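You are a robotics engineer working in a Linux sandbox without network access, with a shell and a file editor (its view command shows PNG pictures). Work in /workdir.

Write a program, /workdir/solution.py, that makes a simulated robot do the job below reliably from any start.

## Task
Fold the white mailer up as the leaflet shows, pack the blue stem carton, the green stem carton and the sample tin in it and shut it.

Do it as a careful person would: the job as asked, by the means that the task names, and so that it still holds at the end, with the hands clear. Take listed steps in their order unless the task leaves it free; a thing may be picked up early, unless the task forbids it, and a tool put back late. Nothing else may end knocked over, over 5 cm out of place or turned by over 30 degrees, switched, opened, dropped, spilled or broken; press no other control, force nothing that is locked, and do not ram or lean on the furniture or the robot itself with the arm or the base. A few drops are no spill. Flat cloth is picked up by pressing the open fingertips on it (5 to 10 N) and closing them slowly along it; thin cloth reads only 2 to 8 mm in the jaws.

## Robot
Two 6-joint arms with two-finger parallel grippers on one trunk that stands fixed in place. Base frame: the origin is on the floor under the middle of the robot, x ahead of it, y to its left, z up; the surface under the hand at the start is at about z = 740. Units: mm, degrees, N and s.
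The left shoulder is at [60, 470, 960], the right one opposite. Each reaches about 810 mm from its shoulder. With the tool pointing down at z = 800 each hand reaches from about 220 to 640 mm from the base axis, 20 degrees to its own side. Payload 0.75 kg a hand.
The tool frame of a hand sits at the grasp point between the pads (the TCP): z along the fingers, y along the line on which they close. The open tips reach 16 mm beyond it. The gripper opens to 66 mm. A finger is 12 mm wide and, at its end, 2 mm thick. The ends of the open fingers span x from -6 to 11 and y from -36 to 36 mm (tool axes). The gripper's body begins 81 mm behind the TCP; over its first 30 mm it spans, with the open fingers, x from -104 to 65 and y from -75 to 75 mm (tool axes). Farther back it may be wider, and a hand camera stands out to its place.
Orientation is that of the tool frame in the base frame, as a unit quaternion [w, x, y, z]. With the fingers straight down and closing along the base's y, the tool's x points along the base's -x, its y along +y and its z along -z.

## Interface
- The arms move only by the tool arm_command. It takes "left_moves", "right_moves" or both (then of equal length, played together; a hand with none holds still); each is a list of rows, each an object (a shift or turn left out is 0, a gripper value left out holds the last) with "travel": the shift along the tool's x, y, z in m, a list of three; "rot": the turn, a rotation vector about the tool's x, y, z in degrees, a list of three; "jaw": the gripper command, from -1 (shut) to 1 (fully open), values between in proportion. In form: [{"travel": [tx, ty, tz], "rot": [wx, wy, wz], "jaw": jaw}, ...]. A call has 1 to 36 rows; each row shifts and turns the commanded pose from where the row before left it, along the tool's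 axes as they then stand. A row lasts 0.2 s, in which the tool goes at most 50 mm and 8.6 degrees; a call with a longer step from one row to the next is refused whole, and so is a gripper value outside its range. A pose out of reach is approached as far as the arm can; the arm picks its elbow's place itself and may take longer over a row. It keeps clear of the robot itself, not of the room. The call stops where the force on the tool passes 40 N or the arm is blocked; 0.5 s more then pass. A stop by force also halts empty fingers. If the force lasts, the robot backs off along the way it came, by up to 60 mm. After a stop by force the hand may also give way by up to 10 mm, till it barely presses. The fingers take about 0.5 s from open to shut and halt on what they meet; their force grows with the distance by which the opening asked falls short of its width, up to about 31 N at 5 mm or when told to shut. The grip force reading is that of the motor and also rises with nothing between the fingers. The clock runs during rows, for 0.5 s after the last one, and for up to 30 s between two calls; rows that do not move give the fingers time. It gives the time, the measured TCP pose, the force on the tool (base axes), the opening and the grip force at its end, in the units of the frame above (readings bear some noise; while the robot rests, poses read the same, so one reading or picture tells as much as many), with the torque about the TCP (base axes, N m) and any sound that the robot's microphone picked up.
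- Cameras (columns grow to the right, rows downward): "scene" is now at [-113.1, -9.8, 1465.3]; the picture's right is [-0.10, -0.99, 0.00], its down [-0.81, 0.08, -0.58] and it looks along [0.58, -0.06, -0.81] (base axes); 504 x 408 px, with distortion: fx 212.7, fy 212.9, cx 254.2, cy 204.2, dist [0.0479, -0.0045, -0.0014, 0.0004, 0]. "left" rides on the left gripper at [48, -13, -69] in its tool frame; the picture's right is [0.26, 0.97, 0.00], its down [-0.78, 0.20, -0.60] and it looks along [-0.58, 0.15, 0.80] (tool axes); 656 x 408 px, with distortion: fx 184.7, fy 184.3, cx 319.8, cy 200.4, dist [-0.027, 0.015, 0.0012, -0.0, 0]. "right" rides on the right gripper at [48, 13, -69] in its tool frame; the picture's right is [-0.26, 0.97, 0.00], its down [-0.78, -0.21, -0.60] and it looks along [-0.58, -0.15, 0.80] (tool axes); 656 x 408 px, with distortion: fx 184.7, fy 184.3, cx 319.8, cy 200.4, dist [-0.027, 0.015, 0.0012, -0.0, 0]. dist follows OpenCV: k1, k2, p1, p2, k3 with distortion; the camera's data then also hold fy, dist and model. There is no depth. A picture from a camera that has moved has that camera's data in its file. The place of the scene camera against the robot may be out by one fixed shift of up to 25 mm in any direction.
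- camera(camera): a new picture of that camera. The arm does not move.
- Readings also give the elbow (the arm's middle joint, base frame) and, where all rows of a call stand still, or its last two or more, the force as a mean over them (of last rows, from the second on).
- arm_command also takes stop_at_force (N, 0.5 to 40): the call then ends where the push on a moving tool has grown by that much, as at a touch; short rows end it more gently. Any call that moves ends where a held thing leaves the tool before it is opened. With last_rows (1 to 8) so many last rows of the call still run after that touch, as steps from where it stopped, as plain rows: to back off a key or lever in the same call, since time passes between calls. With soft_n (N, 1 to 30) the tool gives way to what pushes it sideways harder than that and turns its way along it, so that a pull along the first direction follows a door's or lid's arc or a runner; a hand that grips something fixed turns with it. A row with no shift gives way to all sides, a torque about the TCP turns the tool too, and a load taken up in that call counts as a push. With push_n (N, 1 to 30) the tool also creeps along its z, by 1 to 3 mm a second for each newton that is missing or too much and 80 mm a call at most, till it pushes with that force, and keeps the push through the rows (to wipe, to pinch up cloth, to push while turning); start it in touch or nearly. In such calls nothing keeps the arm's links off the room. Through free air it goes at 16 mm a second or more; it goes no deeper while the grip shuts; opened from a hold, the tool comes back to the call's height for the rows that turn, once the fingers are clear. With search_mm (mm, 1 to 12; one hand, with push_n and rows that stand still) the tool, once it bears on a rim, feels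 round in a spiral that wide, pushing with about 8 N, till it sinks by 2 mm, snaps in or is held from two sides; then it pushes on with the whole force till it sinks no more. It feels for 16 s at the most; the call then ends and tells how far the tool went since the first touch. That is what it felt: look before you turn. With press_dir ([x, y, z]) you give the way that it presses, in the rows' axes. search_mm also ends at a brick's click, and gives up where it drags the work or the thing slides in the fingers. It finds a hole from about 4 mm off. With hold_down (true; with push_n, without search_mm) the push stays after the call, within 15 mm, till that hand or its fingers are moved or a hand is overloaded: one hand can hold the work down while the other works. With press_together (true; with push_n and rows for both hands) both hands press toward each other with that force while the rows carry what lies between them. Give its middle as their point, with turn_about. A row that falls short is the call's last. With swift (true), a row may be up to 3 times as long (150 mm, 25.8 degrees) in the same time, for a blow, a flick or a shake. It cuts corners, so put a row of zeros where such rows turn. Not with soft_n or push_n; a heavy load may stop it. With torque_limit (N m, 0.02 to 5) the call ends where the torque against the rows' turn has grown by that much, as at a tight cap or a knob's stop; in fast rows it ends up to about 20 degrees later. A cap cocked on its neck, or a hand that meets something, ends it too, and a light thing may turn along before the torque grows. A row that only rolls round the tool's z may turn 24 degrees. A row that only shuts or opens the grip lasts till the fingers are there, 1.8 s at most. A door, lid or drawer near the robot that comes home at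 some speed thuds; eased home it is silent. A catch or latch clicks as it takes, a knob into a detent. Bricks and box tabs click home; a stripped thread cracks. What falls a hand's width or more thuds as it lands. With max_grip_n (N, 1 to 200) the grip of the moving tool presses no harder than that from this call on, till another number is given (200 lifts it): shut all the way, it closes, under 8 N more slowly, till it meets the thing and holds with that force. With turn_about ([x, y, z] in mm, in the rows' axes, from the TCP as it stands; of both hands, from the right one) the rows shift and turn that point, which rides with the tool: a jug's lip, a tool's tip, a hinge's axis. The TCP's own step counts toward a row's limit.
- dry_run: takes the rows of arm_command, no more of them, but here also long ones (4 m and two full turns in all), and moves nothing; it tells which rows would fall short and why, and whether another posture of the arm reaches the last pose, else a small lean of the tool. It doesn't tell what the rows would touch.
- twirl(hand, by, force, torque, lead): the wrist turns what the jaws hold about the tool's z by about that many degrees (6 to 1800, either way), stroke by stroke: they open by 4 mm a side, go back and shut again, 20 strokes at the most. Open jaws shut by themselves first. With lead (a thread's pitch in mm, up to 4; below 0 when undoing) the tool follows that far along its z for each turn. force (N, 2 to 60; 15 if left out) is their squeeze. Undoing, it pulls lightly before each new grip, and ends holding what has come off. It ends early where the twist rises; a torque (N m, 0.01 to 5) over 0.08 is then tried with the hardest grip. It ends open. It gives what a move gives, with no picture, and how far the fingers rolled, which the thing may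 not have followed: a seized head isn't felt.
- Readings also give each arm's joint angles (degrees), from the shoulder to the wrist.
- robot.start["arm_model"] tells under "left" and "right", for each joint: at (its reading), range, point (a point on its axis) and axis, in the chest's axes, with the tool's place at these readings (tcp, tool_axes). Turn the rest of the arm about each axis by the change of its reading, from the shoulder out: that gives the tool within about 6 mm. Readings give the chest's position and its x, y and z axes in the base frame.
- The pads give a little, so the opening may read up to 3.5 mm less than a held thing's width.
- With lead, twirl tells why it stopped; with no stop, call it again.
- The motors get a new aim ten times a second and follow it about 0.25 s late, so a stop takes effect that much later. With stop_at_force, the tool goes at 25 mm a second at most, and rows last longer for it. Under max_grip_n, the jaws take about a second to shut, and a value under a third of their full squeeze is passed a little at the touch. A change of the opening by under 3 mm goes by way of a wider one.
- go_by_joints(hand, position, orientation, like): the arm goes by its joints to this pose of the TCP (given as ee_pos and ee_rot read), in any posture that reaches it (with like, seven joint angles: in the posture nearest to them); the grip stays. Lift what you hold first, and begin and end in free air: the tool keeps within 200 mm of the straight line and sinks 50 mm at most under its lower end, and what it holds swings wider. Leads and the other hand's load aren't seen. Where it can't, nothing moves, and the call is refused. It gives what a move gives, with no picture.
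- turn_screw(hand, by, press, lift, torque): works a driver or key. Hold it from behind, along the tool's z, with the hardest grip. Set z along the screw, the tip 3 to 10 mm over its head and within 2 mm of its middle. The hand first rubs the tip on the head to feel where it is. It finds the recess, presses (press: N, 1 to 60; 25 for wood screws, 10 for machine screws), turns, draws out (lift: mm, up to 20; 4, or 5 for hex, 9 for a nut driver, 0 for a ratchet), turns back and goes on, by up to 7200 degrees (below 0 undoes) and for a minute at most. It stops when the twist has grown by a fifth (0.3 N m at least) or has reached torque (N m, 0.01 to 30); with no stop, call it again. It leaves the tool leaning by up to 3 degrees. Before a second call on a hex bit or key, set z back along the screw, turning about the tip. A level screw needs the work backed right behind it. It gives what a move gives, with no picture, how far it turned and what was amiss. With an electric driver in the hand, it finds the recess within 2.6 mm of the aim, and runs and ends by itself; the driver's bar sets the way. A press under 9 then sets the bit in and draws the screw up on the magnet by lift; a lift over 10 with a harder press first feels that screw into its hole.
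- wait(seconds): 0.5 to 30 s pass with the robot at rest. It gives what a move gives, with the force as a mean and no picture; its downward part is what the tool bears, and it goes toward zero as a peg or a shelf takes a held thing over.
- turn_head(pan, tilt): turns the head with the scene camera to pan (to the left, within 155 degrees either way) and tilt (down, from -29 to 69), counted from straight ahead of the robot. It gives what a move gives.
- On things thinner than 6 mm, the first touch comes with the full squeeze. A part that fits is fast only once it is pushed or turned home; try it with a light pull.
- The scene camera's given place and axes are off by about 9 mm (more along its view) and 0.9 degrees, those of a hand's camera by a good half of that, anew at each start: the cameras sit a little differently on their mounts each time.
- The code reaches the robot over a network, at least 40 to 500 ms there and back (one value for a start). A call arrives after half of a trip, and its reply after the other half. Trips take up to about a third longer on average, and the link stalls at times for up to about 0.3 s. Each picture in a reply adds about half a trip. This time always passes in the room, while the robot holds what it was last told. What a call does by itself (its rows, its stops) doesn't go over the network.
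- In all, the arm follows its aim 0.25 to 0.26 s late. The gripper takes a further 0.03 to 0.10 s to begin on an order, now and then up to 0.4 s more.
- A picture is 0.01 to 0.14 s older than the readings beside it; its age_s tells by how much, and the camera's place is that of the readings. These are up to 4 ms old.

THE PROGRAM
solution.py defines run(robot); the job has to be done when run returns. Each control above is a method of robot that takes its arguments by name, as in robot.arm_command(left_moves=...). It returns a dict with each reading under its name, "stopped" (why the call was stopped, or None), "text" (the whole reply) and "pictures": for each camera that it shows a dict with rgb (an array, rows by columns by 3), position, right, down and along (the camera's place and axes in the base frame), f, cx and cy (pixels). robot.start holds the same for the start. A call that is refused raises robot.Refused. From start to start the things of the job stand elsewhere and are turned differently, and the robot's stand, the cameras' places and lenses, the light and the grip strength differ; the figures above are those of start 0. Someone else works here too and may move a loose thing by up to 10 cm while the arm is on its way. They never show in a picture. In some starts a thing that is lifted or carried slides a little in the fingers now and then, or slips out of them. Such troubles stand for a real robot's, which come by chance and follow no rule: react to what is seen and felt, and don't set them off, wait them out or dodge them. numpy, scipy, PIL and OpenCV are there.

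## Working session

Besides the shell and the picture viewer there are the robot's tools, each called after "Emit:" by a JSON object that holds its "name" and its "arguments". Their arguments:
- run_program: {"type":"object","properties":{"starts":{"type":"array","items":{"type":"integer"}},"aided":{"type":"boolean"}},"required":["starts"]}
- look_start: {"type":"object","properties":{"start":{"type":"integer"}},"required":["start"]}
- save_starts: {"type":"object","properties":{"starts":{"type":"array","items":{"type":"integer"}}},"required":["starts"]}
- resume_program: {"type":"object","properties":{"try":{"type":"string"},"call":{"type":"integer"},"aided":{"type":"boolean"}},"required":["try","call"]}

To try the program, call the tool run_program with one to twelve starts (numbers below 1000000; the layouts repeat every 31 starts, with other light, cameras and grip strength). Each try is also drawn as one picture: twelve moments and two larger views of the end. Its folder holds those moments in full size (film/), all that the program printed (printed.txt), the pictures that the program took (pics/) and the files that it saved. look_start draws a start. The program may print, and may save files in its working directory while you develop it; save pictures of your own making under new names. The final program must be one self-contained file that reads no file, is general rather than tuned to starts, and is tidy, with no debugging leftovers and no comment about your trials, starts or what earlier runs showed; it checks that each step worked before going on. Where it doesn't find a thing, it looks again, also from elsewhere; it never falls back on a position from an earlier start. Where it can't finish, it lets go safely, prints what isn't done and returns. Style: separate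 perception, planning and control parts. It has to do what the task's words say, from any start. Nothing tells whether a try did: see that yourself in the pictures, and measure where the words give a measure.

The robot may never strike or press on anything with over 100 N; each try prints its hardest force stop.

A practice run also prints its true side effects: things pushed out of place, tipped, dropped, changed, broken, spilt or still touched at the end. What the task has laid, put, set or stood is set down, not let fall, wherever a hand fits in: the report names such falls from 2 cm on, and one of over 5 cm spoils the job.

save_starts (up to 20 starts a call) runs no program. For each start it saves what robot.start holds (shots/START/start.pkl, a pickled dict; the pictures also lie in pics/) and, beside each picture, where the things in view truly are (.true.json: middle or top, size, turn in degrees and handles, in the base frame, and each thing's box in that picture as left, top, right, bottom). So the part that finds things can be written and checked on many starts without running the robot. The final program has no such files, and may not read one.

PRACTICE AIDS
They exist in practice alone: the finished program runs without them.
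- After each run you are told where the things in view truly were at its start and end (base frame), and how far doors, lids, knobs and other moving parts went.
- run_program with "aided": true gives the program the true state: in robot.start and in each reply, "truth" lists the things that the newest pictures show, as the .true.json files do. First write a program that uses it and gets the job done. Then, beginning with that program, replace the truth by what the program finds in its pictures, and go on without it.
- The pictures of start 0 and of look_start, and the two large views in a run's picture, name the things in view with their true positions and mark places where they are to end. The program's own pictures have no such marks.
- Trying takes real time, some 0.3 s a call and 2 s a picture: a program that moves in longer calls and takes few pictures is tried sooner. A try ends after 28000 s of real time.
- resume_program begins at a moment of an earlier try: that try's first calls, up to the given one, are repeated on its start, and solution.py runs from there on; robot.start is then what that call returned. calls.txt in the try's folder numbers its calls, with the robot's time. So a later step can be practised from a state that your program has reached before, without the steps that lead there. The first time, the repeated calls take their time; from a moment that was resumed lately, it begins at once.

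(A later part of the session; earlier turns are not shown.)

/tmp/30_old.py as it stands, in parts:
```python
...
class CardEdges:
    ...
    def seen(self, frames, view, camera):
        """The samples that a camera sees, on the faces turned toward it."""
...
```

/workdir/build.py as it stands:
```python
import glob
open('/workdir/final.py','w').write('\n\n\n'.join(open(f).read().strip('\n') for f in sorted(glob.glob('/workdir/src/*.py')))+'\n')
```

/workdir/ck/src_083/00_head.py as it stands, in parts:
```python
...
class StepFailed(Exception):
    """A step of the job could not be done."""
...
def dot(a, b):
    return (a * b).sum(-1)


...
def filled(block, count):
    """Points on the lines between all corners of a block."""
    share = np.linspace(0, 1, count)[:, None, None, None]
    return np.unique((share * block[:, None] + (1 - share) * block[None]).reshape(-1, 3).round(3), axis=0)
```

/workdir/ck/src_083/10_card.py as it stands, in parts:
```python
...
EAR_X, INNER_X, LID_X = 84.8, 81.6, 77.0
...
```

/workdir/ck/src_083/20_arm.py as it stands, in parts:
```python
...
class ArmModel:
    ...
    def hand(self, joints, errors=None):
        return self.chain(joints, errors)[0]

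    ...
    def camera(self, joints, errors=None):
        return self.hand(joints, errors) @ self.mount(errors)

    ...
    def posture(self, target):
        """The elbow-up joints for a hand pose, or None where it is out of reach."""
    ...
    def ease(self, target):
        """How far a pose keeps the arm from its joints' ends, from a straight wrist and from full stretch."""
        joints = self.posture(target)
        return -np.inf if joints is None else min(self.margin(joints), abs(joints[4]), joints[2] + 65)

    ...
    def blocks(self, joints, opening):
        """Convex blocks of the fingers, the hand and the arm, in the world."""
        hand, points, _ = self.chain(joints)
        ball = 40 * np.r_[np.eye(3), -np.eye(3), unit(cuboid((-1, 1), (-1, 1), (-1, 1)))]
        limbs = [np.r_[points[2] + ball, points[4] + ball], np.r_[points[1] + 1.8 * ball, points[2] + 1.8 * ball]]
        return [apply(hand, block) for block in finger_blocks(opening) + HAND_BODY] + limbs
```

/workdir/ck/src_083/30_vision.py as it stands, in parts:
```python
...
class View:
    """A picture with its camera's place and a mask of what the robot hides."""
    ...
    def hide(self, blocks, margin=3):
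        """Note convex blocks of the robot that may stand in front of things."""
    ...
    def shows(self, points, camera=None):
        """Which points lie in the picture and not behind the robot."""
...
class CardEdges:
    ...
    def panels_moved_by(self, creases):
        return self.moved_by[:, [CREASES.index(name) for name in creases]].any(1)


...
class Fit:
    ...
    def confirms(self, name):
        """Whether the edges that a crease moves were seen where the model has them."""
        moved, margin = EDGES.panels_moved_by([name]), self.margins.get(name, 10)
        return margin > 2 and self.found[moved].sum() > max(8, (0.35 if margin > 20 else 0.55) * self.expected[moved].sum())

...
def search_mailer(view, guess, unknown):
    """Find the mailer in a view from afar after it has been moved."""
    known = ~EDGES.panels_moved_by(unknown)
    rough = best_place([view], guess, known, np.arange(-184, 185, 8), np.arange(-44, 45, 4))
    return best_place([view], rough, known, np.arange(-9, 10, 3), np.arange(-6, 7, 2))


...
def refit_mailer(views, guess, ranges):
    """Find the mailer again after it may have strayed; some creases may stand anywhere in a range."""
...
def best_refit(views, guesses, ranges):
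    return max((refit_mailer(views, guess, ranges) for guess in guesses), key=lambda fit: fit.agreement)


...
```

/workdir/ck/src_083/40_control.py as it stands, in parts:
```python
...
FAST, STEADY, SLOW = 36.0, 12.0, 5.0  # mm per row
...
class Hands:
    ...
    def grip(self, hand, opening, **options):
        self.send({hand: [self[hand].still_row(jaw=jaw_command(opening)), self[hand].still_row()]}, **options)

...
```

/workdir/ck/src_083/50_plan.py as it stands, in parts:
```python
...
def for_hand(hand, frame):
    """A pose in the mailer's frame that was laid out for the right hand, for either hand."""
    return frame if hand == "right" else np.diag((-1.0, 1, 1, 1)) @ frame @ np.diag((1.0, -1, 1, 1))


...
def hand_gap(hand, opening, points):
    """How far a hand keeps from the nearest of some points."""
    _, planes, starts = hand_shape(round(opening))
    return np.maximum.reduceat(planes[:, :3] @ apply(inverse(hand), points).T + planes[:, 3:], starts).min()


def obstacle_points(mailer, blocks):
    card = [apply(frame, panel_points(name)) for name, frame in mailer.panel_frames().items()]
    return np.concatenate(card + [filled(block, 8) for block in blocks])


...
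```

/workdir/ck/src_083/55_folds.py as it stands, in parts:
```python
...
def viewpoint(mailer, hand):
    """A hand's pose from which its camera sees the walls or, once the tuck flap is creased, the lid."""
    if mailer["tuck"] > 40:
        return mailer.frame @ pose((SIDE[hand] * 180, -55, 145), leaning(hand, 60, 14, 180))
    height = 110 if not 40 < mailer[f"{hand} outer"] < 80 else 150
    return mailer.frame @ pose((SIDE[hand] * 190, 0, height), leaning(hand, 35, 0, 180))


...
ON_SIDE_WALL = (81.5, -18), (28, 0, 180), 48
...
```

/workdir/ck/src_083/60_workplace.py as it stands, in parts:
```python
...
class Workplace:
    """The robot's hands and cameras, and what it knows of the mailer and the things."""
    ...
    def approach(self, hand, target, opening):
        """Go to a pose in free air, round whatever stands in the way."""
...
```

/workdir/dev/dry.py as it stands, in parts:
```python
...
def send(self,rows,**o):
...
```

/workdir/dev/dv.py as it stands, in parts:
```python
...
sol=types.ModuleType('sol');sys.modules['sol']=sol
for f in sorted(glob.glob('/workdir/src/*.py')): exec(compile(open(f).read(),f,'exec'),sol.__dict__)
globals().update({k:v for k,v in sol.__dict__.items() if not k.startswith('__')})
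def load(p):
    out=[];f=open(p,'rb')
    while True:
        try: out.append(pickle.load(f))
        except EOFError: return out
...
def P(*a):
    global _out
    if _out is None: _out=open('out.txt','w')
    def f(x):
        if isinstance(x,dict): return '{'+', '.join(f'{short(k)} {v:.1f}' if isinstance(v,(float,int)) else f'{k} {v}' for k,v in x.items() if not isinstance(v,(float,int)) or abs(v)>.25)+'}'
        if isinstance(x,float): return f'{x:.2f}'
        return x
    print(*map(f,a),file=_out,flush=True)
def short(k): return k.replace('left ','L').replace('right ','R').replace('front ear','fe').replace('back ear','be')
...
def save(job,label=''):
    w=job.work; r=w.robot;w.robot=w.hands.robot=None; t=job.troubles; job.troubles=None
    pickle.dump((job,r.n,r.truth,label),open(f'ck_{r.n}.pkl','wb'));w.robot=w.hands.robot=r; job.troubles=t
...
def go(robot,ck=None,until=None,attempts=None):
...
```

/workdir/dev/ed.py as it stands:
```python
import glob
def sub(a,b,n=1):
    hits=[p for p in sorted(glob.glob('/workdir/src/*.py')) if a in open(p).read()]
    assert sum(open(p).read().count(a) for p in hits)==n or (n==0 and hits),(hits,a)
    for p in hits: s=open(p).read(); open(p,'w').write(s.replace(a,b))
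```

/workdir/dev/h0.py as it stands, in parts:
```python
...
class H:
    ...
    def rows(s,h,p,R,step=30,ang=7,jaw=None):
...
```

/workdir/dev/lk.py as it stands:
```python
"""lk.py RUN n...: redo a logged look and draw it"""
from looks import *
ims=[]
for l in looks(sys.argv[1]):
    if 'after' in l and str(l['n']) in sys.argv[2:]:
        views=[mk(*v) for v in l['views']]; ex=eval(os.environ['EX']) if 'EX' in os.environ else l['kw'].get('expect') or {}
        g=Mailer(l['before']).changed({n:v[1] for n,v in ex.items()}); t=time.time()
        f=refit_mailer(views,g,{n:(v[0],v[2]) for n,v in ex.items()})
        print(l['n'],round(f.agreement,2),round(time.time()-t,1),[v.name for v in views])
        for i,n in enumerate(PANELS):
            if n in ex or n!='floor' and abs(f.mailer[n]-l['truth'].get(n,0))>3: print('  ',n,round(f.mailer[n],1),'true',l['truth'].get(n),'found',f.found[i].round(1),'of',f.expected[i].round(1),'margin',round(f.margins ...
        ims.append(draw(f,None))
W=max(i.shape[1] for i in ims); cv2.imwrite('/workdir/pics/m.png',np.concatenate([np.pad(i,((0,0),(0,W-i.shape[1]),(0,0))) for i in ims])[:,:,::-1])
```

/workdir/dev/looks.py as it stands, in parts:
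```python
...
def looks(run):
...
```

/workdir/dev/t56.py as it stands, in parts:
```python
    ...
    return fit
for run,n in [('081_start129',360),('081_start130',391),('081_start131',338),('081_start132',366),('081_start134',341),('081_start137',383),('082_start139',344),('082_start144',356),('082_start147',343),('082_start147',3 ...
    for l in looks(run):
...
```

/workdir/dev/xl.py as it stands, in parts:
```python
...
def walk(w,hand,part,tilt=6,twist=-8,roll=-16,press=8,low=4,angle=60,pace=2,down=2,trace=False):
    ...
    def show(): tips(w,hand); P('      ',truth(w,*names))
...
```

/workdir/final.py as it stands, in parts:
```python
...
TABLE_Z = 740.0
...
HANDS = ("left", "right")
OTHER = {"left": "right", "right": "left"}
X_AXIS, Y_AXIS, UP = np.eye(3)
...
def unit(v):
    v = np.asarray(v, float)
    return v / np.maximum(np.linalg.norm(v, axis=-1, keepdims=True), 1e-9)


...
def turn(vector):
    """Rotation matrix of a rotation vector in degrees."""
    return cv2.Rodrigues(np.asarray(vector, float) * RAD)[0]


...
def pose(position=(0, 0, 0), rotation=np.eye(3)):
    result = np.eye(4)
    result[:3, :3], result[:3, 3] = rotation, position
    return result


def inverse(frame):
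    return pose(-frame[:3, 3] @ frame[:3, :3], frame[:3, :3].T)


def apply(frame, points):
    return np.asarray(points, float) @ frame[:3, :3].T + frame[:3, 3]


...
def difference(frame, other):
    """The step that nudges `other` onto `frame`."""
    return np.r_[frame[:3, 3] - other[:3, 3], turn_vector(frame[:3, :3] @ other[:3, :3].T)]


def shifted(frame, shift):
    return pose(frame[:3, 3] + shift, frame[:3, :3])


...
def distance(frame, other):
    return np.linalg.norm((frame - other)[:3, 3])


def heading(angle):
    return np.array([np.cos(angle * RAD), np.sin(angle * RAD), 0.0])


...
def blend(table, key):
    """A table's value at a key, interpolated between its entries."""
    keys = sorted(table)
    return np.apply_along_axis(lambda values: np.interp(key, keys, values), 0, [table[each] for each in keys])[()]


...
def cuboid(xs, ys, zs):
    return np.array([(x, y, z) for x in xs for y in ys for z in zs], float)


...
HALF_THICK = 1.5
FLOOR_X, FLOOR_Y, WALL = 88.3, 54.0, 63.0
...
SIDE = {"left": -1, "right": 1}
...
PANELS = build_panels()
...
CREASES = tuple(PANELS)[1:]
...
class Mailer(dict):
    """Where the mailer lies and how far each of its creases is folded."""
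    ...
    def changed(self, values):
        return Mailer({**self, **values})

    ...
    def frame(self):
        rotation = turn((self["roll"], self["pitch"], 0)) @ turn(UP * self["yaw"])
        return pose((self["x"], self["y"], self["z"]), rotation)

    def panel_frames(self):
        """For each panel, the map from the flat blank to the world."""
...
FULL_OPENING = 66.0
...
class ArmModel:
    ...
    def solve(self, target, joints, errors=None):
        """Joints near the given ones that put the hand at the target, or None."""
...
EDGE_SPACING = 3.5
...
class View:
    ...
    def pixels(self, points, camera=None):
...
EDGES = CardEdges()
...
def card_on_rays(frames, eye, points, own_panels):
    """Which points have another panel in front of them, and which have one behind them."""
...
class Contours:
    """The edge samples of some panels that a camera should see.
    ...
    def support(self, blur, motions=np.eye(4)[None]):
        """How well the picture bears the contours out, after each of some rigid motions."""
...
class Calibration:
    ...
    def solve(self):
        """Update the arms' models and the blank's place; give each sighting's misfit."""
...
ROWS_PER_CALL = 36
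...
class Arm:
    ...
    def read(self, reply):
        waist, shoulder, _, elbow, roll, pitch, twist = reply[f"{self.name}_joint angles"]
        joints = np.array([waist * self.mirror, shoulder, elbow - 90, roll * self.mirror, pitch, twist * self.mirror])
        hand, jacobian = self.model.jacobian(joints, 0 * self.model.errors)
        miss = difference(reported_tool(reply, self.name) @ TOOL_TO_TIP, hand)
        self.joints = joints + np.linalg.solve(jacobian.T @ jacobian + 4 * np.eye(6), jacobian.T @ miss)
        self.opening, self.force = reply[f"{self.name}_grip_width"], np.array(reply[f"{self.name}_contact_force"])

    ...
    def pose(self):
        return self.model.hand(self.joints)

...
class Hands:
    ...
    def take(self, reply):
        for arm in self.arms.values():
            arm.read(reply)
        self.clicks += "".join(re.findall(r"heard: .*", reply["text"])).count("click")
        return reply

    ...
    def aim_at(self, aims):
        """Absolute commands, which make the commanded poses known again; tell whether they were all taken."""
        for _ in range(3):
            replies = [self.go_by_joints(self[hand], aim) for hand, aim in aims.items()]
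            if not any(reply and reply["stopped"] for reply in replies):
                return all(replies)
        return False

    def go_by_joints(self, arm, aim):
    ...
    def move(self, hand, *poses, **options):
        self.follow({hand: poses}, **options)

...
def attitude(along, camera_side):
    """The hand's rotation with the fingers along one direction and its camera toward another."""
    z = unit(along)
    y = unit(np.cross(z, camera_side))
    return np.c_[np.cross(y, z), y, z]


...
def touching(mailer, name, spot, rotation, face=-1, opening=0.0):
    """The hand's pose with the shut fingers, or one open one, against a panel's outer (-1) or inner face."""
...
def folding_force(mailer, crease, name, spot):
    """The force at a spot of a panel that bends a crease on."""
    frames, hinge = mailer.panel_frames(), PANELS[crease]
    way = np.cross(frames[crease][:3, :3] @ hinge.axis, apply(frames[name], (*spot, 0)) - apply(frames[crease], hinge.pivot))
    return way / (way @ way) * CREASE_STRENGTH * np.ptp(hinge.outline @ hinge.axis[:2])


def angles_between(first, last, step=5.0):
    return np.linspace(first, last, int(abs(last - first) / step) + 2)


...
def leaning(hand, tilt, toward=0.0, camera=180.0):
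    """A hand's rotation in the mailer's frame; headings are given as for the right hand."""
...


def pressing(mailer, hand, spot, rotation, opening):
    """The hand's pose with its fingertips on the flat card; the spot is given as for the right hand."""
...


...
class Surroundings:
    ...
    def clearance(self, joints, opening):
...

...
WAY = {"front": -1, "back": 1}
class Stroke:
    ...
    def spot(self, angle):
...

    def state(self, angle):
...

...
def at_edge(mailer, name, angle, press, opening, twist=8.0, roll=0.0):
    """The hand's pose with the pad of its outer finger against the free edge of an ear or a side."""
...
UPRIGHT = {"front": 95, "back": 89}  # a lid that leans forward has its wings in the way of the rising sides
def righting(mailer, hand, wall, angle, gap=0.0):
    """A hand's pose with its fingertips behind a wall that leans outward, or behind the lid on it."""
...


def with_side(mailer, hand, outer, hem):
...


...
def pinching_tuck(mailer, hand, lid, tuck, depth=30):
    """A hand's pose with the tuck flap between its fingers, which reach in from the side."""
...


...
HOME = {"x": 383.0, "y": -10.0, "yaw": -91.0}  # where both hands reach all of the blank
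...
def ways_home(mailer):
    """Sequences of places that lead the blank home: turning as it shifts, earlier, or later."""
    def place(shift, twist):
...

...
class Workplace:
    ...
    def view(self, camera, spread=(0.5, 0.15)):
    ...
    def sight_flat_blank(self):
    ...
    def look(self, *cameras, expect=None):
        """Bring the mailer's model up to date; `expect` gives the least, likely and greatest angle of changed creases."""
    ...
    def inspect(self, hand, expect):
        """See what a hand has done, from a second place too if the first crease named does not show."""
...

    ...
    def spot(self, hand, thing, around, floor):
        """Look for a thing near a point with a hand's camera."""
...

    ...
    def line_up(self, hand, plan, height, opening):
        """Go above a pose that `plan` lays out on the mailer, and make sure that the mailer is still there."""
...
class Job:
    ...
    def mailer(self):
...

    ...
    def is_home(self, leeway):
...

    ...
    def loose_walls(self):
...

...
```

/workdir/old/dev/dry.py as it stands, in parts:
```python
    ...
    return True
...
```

```bash
cd /workdir/dev && cut -c1-200 dry.py
```

```text
"""kinematic dry run of the job: dry.py START [dx dy dyaw]"""
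import sys,os,json; sys.path.insert(0,'/workdir/dev'); os.makedirs('/tmp/dry',exist_ok=True); os.chdir('/tmp/dry')
import dv; from dv import *
CHECK=os.environ.get('CHECK','').split(',')
def send(self,rows,**o):
    self.robot.n+=(len(next(iter(rows.values())))+35)//36
    for h,r in rows.items():
        self[h].joints=self[h].goal.copy()
        for x,_ in r:
            if 'jaw' in x: self[h].opening=(x['jaw']+1)*33
    st=[(f.name,f.lineno) for f in traceback.extract_stack() if '70_' in f.filename or '60_' in f.filename]
    if any(n=='lock_side' for n,_ in st): self.clicks+=1
    if any(n in CHECK for n,_ in st):
        c=clear(W,{h:(self[h].pose,self[h].opening if not any(n=='carry' for n,_ in st) else 36) for h in rows},None,3)
        if c: P('     ',st[-1],c)
sol.Hands.send=send; sol.Hands.aim_at=lambda s,a:False; sol.Hands.rest=lambda s,t=0:None; sol.Workplace.view=lambda *a,**k:None
def look(w,*a,expect=None):
    w.robot.n+=len(a); w.mailer=w.mailer.changed({k:v[1] for k,v in (expect or {}).items()})
    if traceback.extract_stack()[-2].name=='slide_home' and 'motion' in sys._getframe(1).f_locals:
        n=next_slide(w.mailer,w.blocks()); w.mailer=w.mailer.changed({k:w.mailer[k]+.75*(n[k]-w.mailer[k]) for k in HOME}); P('  slid',{k:w.mailer[k] for k in HOME},[round(gap_to_blank(w.mailer,b)) fo
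    return type('F',(),dict(confirms=lambda s,n:True,agreement=1))()
sol.Workplace.look=look; sol.Workplace.has_hold_of=lambda *a:True
def spot(w,h,thing,around,floor):
    if thing.place is None: thing.place=sys._getframe(1).f_locals['place']
    if sys._getframe(1).f_code.co_name=='push_to_back': thing.place=w.mailer.frame@pose((0,35,1.5))
    return True
sol.Workplace.spot=spot
class R: start={}; Refused=KeyError
W=pickle.load(open('/workdir/runs/009_start14/ck_67.pkl','rb'))[0]
T=json.load(open(f'/workdir/shots/{sys.argv[1]}/pics/000_scene.true.json')); T=T if isinstance(T,list) else T.get('things',T); d={t['name']:t for t in T}
W.things=things_to_pack(); W.holds=dict.fromkeys(HANDS); W.hands.clicks=0
for a in W.hands.arms.values(): a.restart(); a.in_step=True
for t in W.things: t.place=pose((*d[t.name]['centre'][:2],740),turn(UP*d[t.name]['yaw']))
m=d['white mailer']; W.mailer=Mailer({'x':m['centre'][0],'y':m['centre'][1],'yaw':m['yaw']})
for k,v in zip(HOME,sys.argv[2:]): HOME[k]+=float(v)
job=object.__new__(Job); job.work=W; job.hands=W.hands; job.locked=set(); job.lid_pressed=job.laid_straight=False; W.calibrated=True; job.troubles=(); W.robot=W.hands.robot=Log(R,67); sol.print=P
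dv.begin=lambda *a:(job,None); SAVED=[]; dv.save=lambda j,l:SAVED.append((l,snap(j)))
def snap(j):
    r=j.work.robot; j.work.robot=j.hands.robot=None; b=pickle.dumps(j); j.work.robot=j.hands.robot=r; return b
go(R,until=os.environ.get("UNTIL"))
if __name__=="__main__": print(open("out.txt").read())
```

```bash
cd /workdir/dev && cat > e1.py <<'E'
from ed import sub
sub('''            corners = [heading(angle) * self.width / 2 + UP * z for angle in range(0, 360, 45) for z in (0, self.height)]
''','''            rim = np.array([heading(angle) for angle in range(0, 360, 45)]) * self.width / 2
            corners = [point + UP * z for point in rim for z in (0, self.height)]
''')
sub('''            path += list(np.linspace(start, end, int(8 * (np.linalg.norm(steps, axis=2) / (shift, angle)).max()) + 2)[1:])
''','''            count = int(len(steps) * (np.linalg.norm(steps, axis=2) / (shift, angle)).max()) + 1
            path += list(np.linspace(start, end, count + 1)[1:])
''')
sub('''        hidden, on_card = card_on_rays(frames, eye, points, np.array([EDGES.panel[index], EDGES.neighbour[index]]))
''','''        own_panels = np.array([EDGES.panel[index], EDGES.neighbour[index]])
        hidden, on_card = card_on_rays(frames, eye, points, own_panels)
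''')
sub('''        lengths = np.linalg.norm(view.pixels(self.points + along[index[keep]] * EDGE_SPACING, camera) - self.pixels, axis=1)
''','''        next_pixels = view.pixels(self.points + along[index[keep]] * EDGE_SPACING, camera)
        lengths = np.linalg.norm(next_pixels - self.pixels, axis=1)
''')
sub('''            return self.view.pixels(points @ motions[:, :3, :3].transpose(0, 2, 1) + motions[:, None, :3, 3], self.camera)
''','''            turned = points @ motions[:, :3, :3].transpose(0, 2, 1)
            return self.view.pixels(turned + motions[:, None, :3, 3], self.camera)
''')
sub('''            weights = seen.weights * np.clip(strength / 0.05, 0, 1) / (1 + (offsets / scale) ** 2) ** 2 / (2 * scale) ** 2
''','''            weights = seen.weights * trust_in_steps(offsets / scale, strength) / (2 * scale) ** 2
''')
sub('''        weights = np.clip(strength / 0.05, 0, 1) / (1 + offsets ** 2) ** 2
''','''        weights = trust_in_steps(offsets, strength)
''')
sub('''def pull_on_points(''','''def trust_in_steps(offsets, strength):
    """Weights that discount faint steps, and those far from where they were expected."""
    return np.clip(strength / 0.05, 0, 1) / (1 + offsets ** 2) ** 2


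def pull_on_points(''')
sub('''            self.expected += np.bincount(seen.panel, seen.weights, len(PANELS))
            self.found += np.bincount(seen.panel, seen.weights * (strength > 0.02) * (np.abs(offsets) < 1.3), len(PANELS))
''','''            in_place = (strength > 0.02) & (np.abs(offsets) < 1.3)
            self.expected += np.bincount(seen.panel, seen.weights, len(PANELS))
            self.found += np.bincount(seen.panel, seen.weights * in_place, len(PANELS))
''')
sub('''        return margin > 2 and self.found[moved].sum() > max(8, (0.35 if margin > 20 else 0.55) * self.expected[moved].sum())
''','''        needed = (0.35 if margin > 20 else 0.55) * self.expected[moved].sum()
        return margin > 2 and self.found[moved].sum() > max(8, needed)
''')
sub('''        support = [sum(Contours(frames, view, camera, panels).support(1.3)[0] for view, camera in zip(fit.views, cameras))
''','''        support = [sum(Contours(frames, view, camera, panels).support(1.3)[0] for view, camera in sights)
''')
sub('''    names, cameras = [name for name in CREASES if name in ranges], fit.cameras
''','''    names, sights = [name for name in CREASES if name in ranges], list(zip(fit.views, fit.cameras))
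''')
sub('''            moves = {f"{hand}_moves": [row for row, _ in part[done:done + ROWS_PER_CALL]] for hand, part in rows.items()}
''','''            batch = slice(done, done + ROWS_PER_CALL)
            moves = {f"{hand}_moves": [row for row, _ in part[batch]] for hand, part in rows.items()}
''')
sub('''        done, count, jolts = 0, len(next(iter(rows.values()))), 0
''','''        idle = [arm for hand, arm in self.arms.items() if hand not in rows]
        done, count, jolts = 0, len(next(iter(rows.values()))), 0
''')
sub('''                holders = [arm for hand, arm in self.arms.items() if hand not in rows and f"{hand} hand" in stopped and arm.push.any()]
''','''                holders = [arm for arm in idle if f"{arm.name} hand" in stopped and arm.push.any()]
''')
sub('''            self.aim_at({hand: arm.aim for hand, arm in self.arms.items() if hand not in rows and (stopped or arm.is_slack)})
''','''            self.aim_at({arm.name: arm.aim for arm in idle if stopped or arm.is_slack})
''')
sub('''        try:
            return self.take(self.robot.go_by_joints(hand=arm.name, position=tool[:3, 3].tolist(), orientation=[w, x, y, z],
                                                     like=[waist, shoulder, 0, elbow + 90, roll, pitch, twist]))
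        except self.robot.Refused:
            return None
''','''        try:
            reply = self.robot.go_by_joints(hand=arm.name, position=tool[:3, 3].tolist(), orientation=[w, x, y, z],
                                            like=[waist, shoulder, 0, elbow + 90, roll, pitch, twist])
        except self.robot.Refused:
            return None
        return self.take(reply)
''')
sub('''            count = int(max(max(np.linalg.norm(step[:3]) / pace, np.linalg.norm(step[3:]) / 4.5) for step in steps)) + 1
            pushes += [pushes[-1] + (force - pushes[-1]) * min(1, index / min(count, 3)) for index in range(1, count + 1)]
''','''            count = int((np.linalg.norm(np.reshape(steps, (-1, 2, 3)), axis=2) / (pace, 4.5)).max()) + 1
            ramp = np.minimum(1, np.arange(1, count + 1) / min(count, 3))
            pushes += [pushes[-1] + (force - pushes[-1]) * share for share in ramp]
''')
sub('''    way = np.cross(frames[crease][:3, :3] @ hinge.axis, apply(frames[name], (*spot, 0)) - apply(frames[crease], hinge.pivot))
''','''    lever = apply(frames[name], (*spot, 0)) - apply(frames[crease], hinge.pivot)
    way = np.cross(frames[crease][:3, :3] @ hinge.axis, lever)
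''')
sub('''        return self.mailer.changed({self.name: angle, **{name: blend(table, angle) for name, table in self.giving.items()}})
''','''        others = {name: blend(table, angle) for name, table in self.giving.items()}
        return self.mailer.changed({self.name: angle, **others})
''')
sub('''        return touching(self.state(angle), self.name, self.spot(angle), leaning(self.hand, *blend(self.leans, angle)), self.face)
''','''        rotation = leaning(self.hand, *blend(self.leans, angle))
        return touching(self.state(angle), self.name, self.spot(angle), rotation, self.face)
''')
sub('''        return -self.face * blend(self.effort, angle) * folding_force(self.state(angle), self.name, self.name, self.spot(angle))
''','''        share = -self.face * blend(self.effort, angle)
        return share * folding_force(self.state(angle), self.name, self.name, self.spot(angle))
''')
sub('''    giving = {wall: {min(mailer[name], 20): mailer[wall], 40: 93, 90: 89, 148: 80} if mailer[name] < 40 else {0: mailer[wall]}}
''','''    sway = {min(mailer[name], 20): mailer[wall], 40: 93, 90: 89, 148: 80} if mailer[name] < 40 else {0: mailer[wall]}
''')
sub('''{0: 0, 140: 1.4}, giving)''','''{0: 0, 140: 1.4}, {wall: sway})''')
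sub('''        rotation = mailer.frame[:3, :3] @ leaning("right", *blend({40: (58, HOME["yaw"] - mailer["yaw"] - 26), 90: (32, 0)}, back))
''','''        lean = blend({40: (58, HOME["yaw"] - mailer["yaw"] - 26), 90: (32, 0)}, back)
        rotation = mailer.frame[:3, :3] @ leaning("right", *lean)
''')
sub('''    name, spot, lean = {"front": ("front", (55, -110, -5.5), (30, 0, 180)), "back": ("lid", (62, 215, -9.5), (42, 10, 180))}[wall]
''','''    name, spot, lean = {"front": ("front", (55, -110, -5.5), (30, 0, 180)),
                        "back": ("lid", (62, 215, -9.5), (42, 10, 180))}[wall]
''')
sub('''    return folding_force(with_side(mailer, hand, 90, hem), inner, inner, (SIDE[hand] * 204, 0)) * (1 if hem <= 90 else UP)
''','''    force = folding_force(with_side(mailer, hand, 90, hem), inner, inner, (SIDE[hand] * 204, 0))
    return force if hem <= 90 else force * UP
''')
sub('''    edge = apply(mailer.changed({f"{hand} outer": outer}).panel_frames()[f"{hand} inner"], (SIDE[hand] * 220, 0, -HALF_THICK))
''','''    frame = mailer.changed({f"{hand} outer": outer}).panel_frames()[f"{hand} inner"]
    edge = apply(frame, (SIDE[hand] * 220, 0, -HALF_THICK))
''')
sub('''    def place(shift, twist):
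        shares = {"x": max(shift, twist), "y": shift, "yaw": twist}
        return mailer.changed({name: mailer[name] + share * (HOME[name] - mailer[name]) for name, share in shares.items()})

    return [[place(np.clip(share - bow * share * (1 - share), 0, 1), np.clip(share + bow * share * (1 - share), 0, 1))
             for share in np.linspace(0, 1, 9)] for bow in (0, 0.7, -0.7, 1.5, -1.5)]
''','''    def place(share, bow):
        shift, twist = np.clip(share + np.array((-bow, bow)) * share * (1 - share), 0, 1)
        shares = {"x": max(shift, twist), "y": shift, "yaw": twist}
        return mailer.changed({name: mailer[name] + shares[name] * (HOME[name] - mailer[name]) for name in HOME})

    return [[place(share, bow) for share in np.linspace(0, 1, 9)] for bow in (0, 0.7, -0.7, 1.5, -1.5)]
''')
sub('''    way = max(ways_home(mailer), key=lambda way: min([25] + [gap_to_blank(place, block) for place in way[2:] for block in blocks]))
    near = [place for place in way[2:] if distance(place.frame, mailer.frame) < 70 and abs(place["yaw"] - mailer["yaw"]) < 16]
''','''    def clearance(places):
        return min([25] + [gap_to_blank(place, block) for place in places[2:] for block in blocks])

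    way = max(ways_home(mailer), key=clearance)
    near = [place for place in way[2:] if is_within(place, mailer, (70, 16))]
''')
sub('''def gap_to_blank(''','''def is_within(mailer, other, leeway):
    shift, twist = leeway
    return distance(mailer.frame, other.frame) < shift and abs(mailer["yaw"] - other["yaw"]) < twist


def gap_to_blank(''')
sub('''        shift, twist = leeway
        return distance(self.mailer.frame, Mailer(HOME).frame) < shift and abs(self.mailer["yaw"] - HOME["yaw"]) < twist
''','''        return is_within(self.mailer, Mailer(HOME), leeway)
''')
sub('''    return pose(spot, attitude(np.interp(np.linalg.norm(outward), (330, 480), (0.1, 0.33)) * unit(outward) - UP, -outward)), 30
''','''    lean = np.interp(np.linalg.norm(outward), (330, 480), (0.1, 0.33))
    return pose(spot, attitude(lean * unit(outward) - UP, -outward)), 30
''')
sub('''    places = [pose(point, thing.place[:3, :3]) for point in cuboid(range(300, 600, 20), range(-480, -310, 20), [TABLE_Z])]
''','''    points = cuboid(range(300, 600, 20), range(-480, -310, 20), [TABLE_Z])
    places = [pose(point, thing.place[:3, :3]) for point in points]
''')
sub('''        return pose(apply(mailer.frame, (SIDE[hand] * x, y, z)), turn(SIDE[hand] * lean * mailer.frame[:3, 1]) @ like[:3, :3])

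    low, high = 30, WALL + 22
    (x, y, _), (end_x, end_y, _) = ((inverse(mailer.frame) @ place)[:3, 3] * (SIDE[hand], 1, 1) for place in (start, end))
''','''        rotation = turn(SIDE[hand] * lean * mailer.frame[:3, 1]) @ like[:3, :3]
        return pose(apply(mailer.frame, (SIDE[hand] * x, y, z)), rotation)

    low, high = 30, WALL + 22
    (x, y), (end_x, end_y) = ((inverse(mailer.frame) @ place)[:2, 3] * (SIDE[hand], 1) for place in (start, end))
''')
sub('''            if min(seen) >= 6 and distance(self.sight_flat_blank()[1].frame, blank.frame) < 4 and calibration.solve().max() < 2:
''','''            has_stayed = distance(self.sight_flat_blank()[1].frame, blank.frame) < 4
            if min(seen) >= 6 and has_stayed and calibration.solve().max() < 2:
''')
sub('''        """Bring the mailer's model up to date; `expect` gives the least, likely and greatest angle of changed creases."""
''','''        """Update the mailer's model; `expect` gives the least, likely and greatest angle of changed creases."""
''')
sub('''        for x, y in ((self.mailer["x"], self.mailer["y"]), (340, -350), (520, -330), (520, -150), (340, 150), (520, 150)):
''','''        for x, y in ((self.mailer["x"], self.mailer["y"]), *SEARCH_POINTS):
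''')
sub('''GRASP_HEIGHT, GRASP_LEAN = 5.0, 12.0
''','''SEARCH_POINTS = (340, -350), (520, -330), (520, -150), (340, 150), (520, 150)  # their views cover the table
GRASP_HEIGHT, GRASP_LEAN = 5.0, 12.0
''')
sub('''        detours += [[shifted(here, shift), beside] + last for shift in shifts for last in ([], [shifted(target, 70 * UP)])]
''','''        endings = [], [shifted(target, 70 * UP)]
        detours += [[shifted(here, shift), beside] + ending for shift in shifts for ending in endings]
''')
sub('''        arm = self.hands[hand]
        return self.holds[hand] == hold and distance(arm.pose, arm.goal_pose) < 8 and abs((arm.pose - arm.goal_pose)[2, 3]) < 4.5
''','''        miss = difference(self.hands[hand].pose, self.hands[hand].goal_pose)[:3]
        return self.holds[hand] == hold and np.linalg.norm(miss) < 8 and abs(miss[2]) < 4.5
''')
sub('''            target = self.line_up(hand, lambda: pressing(self.mailer, hand, spot, leaning(hand, *lean), opening), height, opening)
''','''            rotation = leaning(hand, *lean)
            target = self.line_up(hand, lambda: pressing(self.mailer, hand, spot, rotation, opening), height, opening)
''')
sub('''        start = self.line_up(hand, lambda: at_edge(self.mailer, name, self.mailer[name], -3, FULL_OPENING), 80, FULL_OPENING)
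''','''        start = self.line_up(hand, lambda: at_edge(self.mailer, name, self.mailer[name], -3, FULL_OPENING), 80)
''')
sub('''def line_up(self, hand, plan, height, opening):''','''def line_up(self, hand, plan, height, opening=FULL_OPENING):''')
sub('''            yield f"fetch the {thing.name} from behind the lid", functools.partial(self.is_at_hand, thing), self.fetch, thing
''','''            yield f"fetch the {thing.name} from behind the lid", partial(self.is_at_hand, thing), self.fetch, thing
''')
sub('functools.partial(self.locked.__contains__, side)','partial(self.is_locked, side)')
sub('functools.partial(','partial(',0)
sub('@functools.cache','@cache',0)
sub('''import functools
import re
''','''import re
from functools import cache, partial
''')
sub('''    def hold_for_side(self, side):
        if OTHER[side] in self.locked:''','''    def is_locked(self, side):
        return side in self.locked

    def hold_for_side(self, side):
        if self.is_locked(OTHER[side]):''')
sub('''        if self.laid_straight and not self.is_home(leeway) and not any(10 < self.mailer[f"{side} outer"] < 80 for side in HANDS):
''','''        side_half_up = any(10 < self.mailer[f"{side} outer"] < 80 for side in HANDS)
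        if self.laid_straight and not self.is_home(leeway) and not side_half_up:
''')
sub('''            pushes = [folding_force(mailer.changed({wall: angle}), wall, wall, (x, y)) + (x - 72) * inward for angle in angles]
''','''            pushes = [folding_force(mailer.changed({wall: angle}), wall, wall, (x, y)) + (x - 72) * inward
                      for angle in angles]
''')
sub('''            work.look(side, "scene", expect={f"{side} {each} ear": (-55, self.mailer[f"{side} {each} ear"], 30) for each in WAY})
''','''            ears = f"{side} front ear", f"{side} back ear"
            work.look(side, "scene", expect={ear: (-55, self.mailer[ear], 30) for ear in ears})
''')
sub('''            self.hands.move(side, *[righting(mailer, side, wall, angle) for angle in angles_between(mailer[wall], UPRIGHT[wall])], pace=6)
''','''            angles = angles_between(mailer[wall], UPRIGHT[wall])
            self.hands.move(side, *[righting(mailer, side, wall, angle) for angle in angles], pace=6)
''')
sub('''                self.hands.move(side, shifted(self.hands[side].goal_pose, 20 * UP + 70 * SIDE[side] * self.mailer.frame[:3, 0]))
''','''                outward = SIDE[side] * self.mailer.frame[:3, 0]
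                self.hands.move(side, shifted(self.hands[side].goal_pose, 20 * UP + 70 * outward))
''')
sub('''            work.inspect(side, {outer: (30, 55, 95), inner: (0, 60, 105), wing: (-20, self.mailer[wing], 100), **self.loose_walls()})
''','''            expect = {outer: (30, 55, 95), inner: (0, 60, 105), wing: (-20, self.mailer[wing], 100)}
            work.inspect(side, {**expect, **self.loose_walls()})
''')
sub('''        states = [(angle, tuck) for angle in angles_between(lid, 4)] + [(4, angle) for angle in angles_between(tuck, 124)]
        hands.move("left", *[pinching_tuck(mailer, "left", *state) for state in states + [(10, 124), (16, 124)]], pace=5)
''','''        states = [(angle, tuck) for angle in angles_between(lid, 4)]
        states += [(4, angle) for angle in angles_between(tuck, 124)] + [(10, 124), (16, 124)]
        hands.move("left", *[pinching_tuck(mailer, "left", *state) for state in states], pace=5)
''')
E
python3 e1.py && cd .. && python3 build.py && awk 'length>120 {print FILENAME":"FNR}' src/*.py; python3 - <<'E'
import ast,re,collections
s=open('/workdir/final.py').read(); t=ast.parse(s)
names=set()
for n in ast.walk(t):
    if isinstance(n,(ast.FunctionDef,ast.ClassDef)): names.add(n.name)
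    if isinstance(n,ast.alias): names.add(n.asname or n.name)
    if isinstance(n,ast.Attribute) and isinstance(n.ctx,ast.Store): names.add(n.attr)
for n in t.body:
    if isinstance(n,ast.Assign):
        names|={x.id for x in ast.walk(n) if isinstance(x,ast.Name) and isinstance(x.ctx,ast.Store)}
use=collections.Counter([n.id for n in ast.walk(t) if isinstance(n,ast.Name) and isinstance(n.ctx,ast.Load)]+[n.attr for n in ast.walk(t) if isinstance(n,ast.Attribute) and isinstance(n.ctx,ast.Load)])
print('unused',[n for n in names if not use[n]])
for f in ast.walk(t):
    if isinstance(f,ast.FunctionDef):
        st={x.id for x in ast.walk(f) if isinstance(x,ast.Name) and isinstance(x.ctx,ast.Store)}|{a.arg for a in f.args.args}
        ld={x.id for x in ast.walk(f) if isinstance(x,ast.Name) and isinstance(x.ctx,ast.Load)}
        if st-ld-{'_','self'}: print(f.name,st-ld-{'_','self'})
E
```

```text
src/55_folds.py:216
unused ['__getitem__', 'stance', 'TUCK_LENGTH', 'INNER_X', 'INNER_LENGTH', 'run', 'FAST']
```

```bash
cd /workdir/dev && cat > e2.py <<'E'
from ed import sub
sub('''EAR_X, INNER_X, LID_X = 84.8, 81.6, 77.0
LID_LENGTH, TUCK_LENGTH, INNER_LENGTH = 105.3, 57.0, 61.8
''','''EAR_X, LID_X, LID_LENGTH = 84.8, 77.0, 105.3
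''')
sub('FAST, STEADY, SLOW = 36.0, 12.0, 5.0','STEADY, SLOW = 12.0, 5.0')
sub('''def for_hand(hand, frame):
    """A pose in the mailer's frame that was laid out for the right hand, for either hand."""
    return frame if hand == "right" else np.diag((-1.0, 1, 1, 1)) @ frame @ np.diag((1.0, -1, 1, 1))


def stance(hand, along, camera_side):
    """A hand's rotation in the mailer's frame, given as for the right hand."""
    return for_hand(hand, pose(rotation=attitude(along, camera_side)))[:3, :3]


''','')
sub('''    return for_hand(hand, pose(rotation=rotation))[:3, :3]
''','''    return np.diag((SIDE[hand], 1, 1)) @ rotation @ np.diag((1, SIDE[hand], 1))
''')
sub('''TUCKING = (50, 95, 34, 14), (51, 108, 34, 16), (52, 117, 34, 18), (58, 115, 33, 20), (63, 111, 30, 22), (68, 106, 25, 22)
''','''TUCKING = [(50, 95, 34, 14), (51, 108, 34, 16), (52, 117, 34, 18),
           (58, 115, 33, 20), (63, 111, 30, 22), (68, 106, 25, 22)]
''')
E
python3 e2.py && sed -i "s#glob.glob('/workdir/src/\*.py')#glob.glob(os.environ.get('SRC','/workdir/src')+'/*.py')#" dv.py && python3 - <<'E'
s=open('/workdir/dev/dry.py').read()
if 'AIMS' not in s:
    s=s.replace("        self[h].joints=self[h].goal.copy()\n","        self[h].joints=self[h].goal.copy(); AIMS.extend(np.r_[a,x.get('jaw',9)] for x,a in r)\n").replace("def send(","AIMS=[]\ndef send(",1)
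    s=s.replace('if __name__=="__main__":','np.save(os.environ.get("AIMS","/tmp/aims.npy"),AIMS)\nif __name__=="__main__":')
    open('/workdir/dev/dry.py','w').write(s)
E
SRC=/workdir/ck/src_083 AIMS=/tmp/a.npy python3 dry.py 3 | tail -2; AIMS=/tmp/b.npy python3 dry.py 3 | tail -2; python3 -c "
import numpy as np;a=np.load('/tmp/a.npy');b=np.load('/tmp/b.npy');print(a.shape,b.shape,abs(a-b).max())"; python3 lk.py 082_start147 348
```

```text
# 525 ALL DONE t0 real24

# 525 ALL DONE t0 real23

(3760, 7) (3760, 7) 0.0
348 0.53 2.0 ['left', 'right', 'scene']
   left back ear 93.7 true 88.6 found 29.0 of 45.7 margin 9.1
```

```bash
cd /workdir/dev && cat > t57.py <<'E'
from looks import *
import itertools
L=[l for l in looks('082_start142') if 'after' in l and l['kw'].get('expect')]
cases={}
for l in L:
    c=next(iter(l['kw']['expect'])); M=Mailer(l['after']); h=l['views'][0][1]['cam'] if len(l['views'])<3 else ('right' if c in WAY or c=='lid' else c.split()[0])
    if M[c]>35: cases[c,h,round(M[c]/45)]=(M,l['views'][0])
def score(key,p):
    c,h,_=key; M,(pic,k)=cases[key]; x,y,z,tilt,tow=p
    T=M.frame@pose((SIDE[h]*x,y,z),leaning(h,tilt,tow,180)); m=k['arms'][h][0]; j=m.posture(T)
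    if j is None or m.ease(T)<10: return -1
    om,oj,oo=k['arms'][OTHER[h]]; ob=om.blocks(oj,oo)
    if hand_gap(T,66,obstacle_points(M,[]))<22 or hand_gap(T,66,np.concatenate([filled(b,3) for b in ob]))<25: return -2
    v=View(pic,m.camera(j),(1,1)); v.hide(m.blocks(j,66)[:4]); v.hide(ob)
    C=Contours(M.panel_frames(),v,v.camera,EDGES.panels_moved_by([c]))
    if not len(C.points): return 0
    F=M.changed({c:M[c]+8}).panel_frames()[c]@inverse(M.panel_frames()[c])
    d=abs(dot(v.pixels(apply(F,C.points))-C.pixels,C.normals)); return round((np.clip(d/2.5,0,1)**2*C.weights).sum())
for lid in (True,False):
    keys=[k for k in cases if (cases[k][0]['tuck']>40)==lid]; print([short(k[0])+k[1][0]+str(k[2]) for k in keys])
    base=(180,-55,145,60,14) if lid else (190,0,110,35,0); print(base,[score(k,base) for k in keys])
    out=[]
    for p in itertools.product((110,150),(-85,-50),(180,215),(35,55),(-35,-10)):
        s=[score(k,p) for k in keys]; out.append((sorted(s)[:2],p,s))
    for _,p,s in sorted(out)[::-1][:7]: print(p,s)
E
python3 t57.py
```

```text
['tuckl2', 'Lwingl2', 'Rwingr2', 'lidr1', 'lidr2']
(180, -55, 145, 60, 14) [0, 11, 9, 56, 10]
(110, -85, 180, 55, -35) [54, 41, 42, 60, 38]
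(110, -85, 215, 35, -35) [41, 40, 41, 35, 42]
(110, -85, 180, 55, -10) [48, 36, 37, 97, 34]
(150, -85, 180, 55, -10) [31, 42, 44, 102, 26]
(110, -85, 180, 35, -35) [22, 46, 45, 34, 43]
(150, -85, 215, 35, -35) [21, 40, 43, 36, 36]
(110, -85, 180, 35, -10) [21, 47, 47, 56, 17]
['backr1', 'frontr1', 'backr2', 'frontr2', 'Rber2', 'Rfer2', 'Routerr2', 'Lbel2', 'Lfel2', 'Louterl2']
(190, 0, 110, 35, 0) [56, 59, 45, 56, 32, 38, 35, 29, 28, 29]
(150, -50, 180, 35, -10) [50, 80, 62, 72, 32, 25, 22, 26, 23, 22]
(150, -50, 180, 35, -35) [37, 85, 66, 66, 31, 25, 21, 25, 21, 22]
(150, -85, 180, 35, -10) [33, 87, 66, 58, 33, 24, 25, 28, 18, 24]
(150, -85, 180, 35, -35) [26, 94, 73, 68, 29, 24, 23, 27, 16, 23]
(150, -50, 215, 35, -10) [47, 66, 75, 63, 27, 20, 19, 21, 16, 18]
(110, -50, 180, 35, -35) [29, 102, 51, 88, 20, 21, 15, 21, 17, 21]
(150, -50, 215, 35, -35) [53, 77, 71, 53, 26, 20, 18, 20, 14, 18]
```

```bash
cd /workdir/dev && cat > e3.py <<'E'
from ed import sub
sub('''def viewpoint(mailer, hand):
    """A hand's pose from which its camera sees the walls or, once the tuck flap is creased, the lid."""
    if mailer["tuck"] > 40:
        return mailer.frame @ pose((SIDE[hand] * 180, -55, 145), leaning(hand, 60, 14, 180))
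    height = 110 if not 40 < mailer[f"{hand} outer"] < 80 else 150
    return mailer.frame @ pose((SIDE[hand] * 190, 0, height), leaning(hand, 35, 0, 180))
''','''def viewpoint(mailer, hand, high=False):
    """A hand's pose from which its camera sees the walls or, once the tuck flap is creased, the lid."""
    if mailer["tuck"] > 40:
        x, y, z, *lean = (130, -85, 180, 55, -10) if high else (180, -55, 145, 60, 14)
    elif high:
        x, y, z, *lean = 150, -50, 180, 35, -10
    else:
        x, y, z, *lean = 190, 0, 150 if 40 < mailer[f"{hand} outer"] < 80 else 110, 35, 0
    return mailer.frame @ pose((SIDE[hand] * x, y, z), leaning(hand, *lean))
''')
sub('''def refit_mailer(views, guess, ranges):
    """Find the mailer again after it may have strayed; some creases may stand anywhere in a range."""
''','''def refit_mailer(views, guess, ranges, may_tip=False):
    """Find the mailer again after it may have strayed; some creases may stand anywhere in a range."""
''')
sub('''        return {**creases, "x": 3.0, "y": 3.0, "yaw": 1.5}
''','''        return {**creases, "x": 3.0, "y": 3.0, "yaw": 1.5, **(TIPPING if may_tip else {})}
''')
sub('''def best_refit(views, guesses, ranges):
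    return max((refit_mailer(views, guess, ranges) for guess in guesses), key=lambda fit: fit.agreement)
''','''def best_refit(views, guesses, ranges, may_tip=False):
    return max((refit_mailer(views, guess, ranges, may_tip) for guess in guesses), key=lambda fit: fit.agreement)
''')
sub('''ANY_FOLD = -55, 105


''','')
sub('''EDGE_SPACING = 3.5
''','''EDGE_SPACING = 3.5
ANY_FOLD = -55, 105  # the angles at which a loose crease may rest
TIPPING = {"z": 2.0, "roll": 1.0, "pitch": 1.0}  # the mailer rocks on its tabs when one side wall is pressed
''')
sub('''        fit = refit_mailer(list(views.values()), guess, ranges)
''','''        may_tip = ON_SIDE_WALL in self.holds.values()
        fit = refit_mailer(list(views.values()), guess, ranges, may_tip)
''')
sub('''[search_mailer(views[0], guess, ranges)], ranges)
''','''[search_mailer(views[0], guess, ranges)], ranges, may_tip)
''')
sub('''        self.mailer = fit.mailer.changed({name: guess[name] for name in CREASES if not fit.confirms(name)})
''','''        unseen = [name for name in CREASES if not fit.confirms(name)]
        self.mailer = fit.mailer.changed({name: guess[name] for name in (*unseen, *TIPPING)})
''')
sub('''        """See what a hand has done, from a second place too if the first crease named does not show."""
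        self.hands.grip(hand, FULL_OPENING)
        if not self.look(hand, "scene", expect=expect).confirms(next(iter(expect))):
            self.approach(hand, viewpoint(self.mailer, hand), FULL_OPENING)
            self.look(*HANDS, "scene", expect=expect)
''','''        """See what a hand has done to the first crease named, if possible from where it stands."""
        self.hands.grip(hand, FULL_OPENING)
        if not self.look(hand, "scene", expect=expect).confirms(next(iter(expect))):
            self.inspect_from_afar(hand, expect, HANDS)

    def inspect_from_afar(self, hand, expect, cameras=None):
        """Take a hand from one viewpoint to the next until the first crease named shows."""
        crease = next(iter(expect))
        self.mailer = self.mailer.changed({name: likely for name, (_, likely, _) in expect.items()})
        for high, hands in ((False, cameras or [hand]), (True, [hand])):
            self.stand_back(hand, high)
            if self.look(*hands, "scene", expect=expect).confirms(crease):
                return
        raise StepFailed(f"the {crease} panel is not to be seen")
''')
sub('''    def park(self, *hands):''','''    def stand_back(self, hand, high=False):
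        self.approach(hand, viewpoint(self.mailer, hand, high), FULL_OPENING)

    def park(self, *hands):''')
sub('''        work.mailer = self.mailer.changed({name: likely for name, (_, likely, _) in expect.items()})
        work.approach("right", viewpoint(self.mailer, "right"), FULL_OPENING)
        work.look(*HANDS, "scene", expect=expect)
''','''        work.inspect_from_afar("right", expect, HANDS)
''')
sub('''work.approach(side, viewpoint(self.mailer, side), FULL_OPENING)''','''work.stand_back(side)''',3)
sub('''        work.mailer = mailer.changed({"tuck": 72, "lid": 0})
        work.approach("left", viewpoint(self.mailer, "left"), FULL_OPENING)
        work.look("left", "scene", expect={"tuck": (-5, 72, 105), "lid": (-50, 0, 25), "left wing": (-25, -4, 100)})
''','''        work.inspect_from_afar("left", {"tuck": (-5, 72, 105), "lid": (-50, 0, 25), "left wing": (-25, -4, 100)})
''')
sub('''        self.work.mailer = self.mailer.changed({"back": 89.5, "lid": 46})
        self.work.approach("right", viewpoint(self.mailer, "right"), FULL_OPENING)
        self.work.look("right", "scene", expect={"lid": (-15, 46, 70)})
''','''        self.work.mailer = self.mailer.changed({"back": 89.5})
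        self.work.inspect_from_afar("right", {"lid": (-15, 46, 70)})
''')
sub('''        work.approach("right", viewpoint(self.mailer, "right"), FULL_OPENING)
        work.mailer = mailer.changed({"back": 90})
        work.look("right", "scene", expect={"lid": (30, 88, 96), "tuck": (60, 90, 110)})
''','''        work.mailer = mailer.changed({"back": 90})
        work.inspect_from_afar("right", {"lid": (30, 88, 96), "tuck": (60, 90, 110)})
''')
sub('''        self.lid_pressed = True
        for hand in ("right", "left"):
            work.approach(hand, viewpoint(self.mailer, hand), FULL_OPENING)
        work.mailer = self.mailer.changed({"back": 90})
        work.look(*HANDS, "scene", expect={"lid": (30, 90, 96), "tuck": (60, 89, 110)})
''','''        work.stand_back("right")
        work.mailer = self.mailer.changed({"back": 90})
        work.inspect_from_afar("left", {"lid": (30, 90, 96), "tuck": (60, 89, 110)}, HANDS)
        self.lid_pressed = True
''')
E
python3 e3.py && cat >> dv.py <<'E'

EXTRA=False
def extra(w,hand,expect):
    """dev: also look from the high viewpoint, without using the result"""
    M=w.mailer; c=next(iter(expect))
    if distance(w.hands[hand].goal_pose,viewpoint(M,hand,True))<15: return
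    w.stand_back(hand,True); P('  extra',c)
    try: w.look(hand,'scene',expect=expect)
    except StepFailed: P('  extra FAILED')
    w.mailer=M
_in=sol.Workplace.inspect; _af=sol.Workplace.inspect_from_afar
def in_(w,hand,expect):
    _in(w,hand,expect)
    if EXTRA: extra(w,hand,expect)
def af_(w,hand,expect,*a):
    _af(w,hand,expect,*a)
    if EXTRA: extra(w,hand,expect)
sol.Workplace.inspect=in_; sol.Workplace.inspect_from_afar=af_
E
sed -i 's/^go(R,until/dv.EXTRA="EXTRA" in os.environ\ngo(R,until/' dry.py; EXTRA=1 python3 dry.py 3 | grep -v "^#\|extra\|slid" | head -30; EXTRA=1 python3 dry.py 3 | tail -2; cat stub.py
```

```text
  !! 370 left joint step [ 2.  2.  3. 19.  5. 20.] pitch 13

# 584 ALL DONE t0 real27

import sys; sys.path.insert(0,'/workdir/dev')
from dv import *
def run(robot): go(robot,ck=(),attempts=3)
```

```bash
cd /workdir && cat > solution.py <<'E'
import sys; sys.path.insert(0,'/workdir/dev')
import dv; from dv import *
def run(robot):
    dv.EXTRA=True
    go(robot,ck=(),attempts=4)
E
```

```text
(no output)
```

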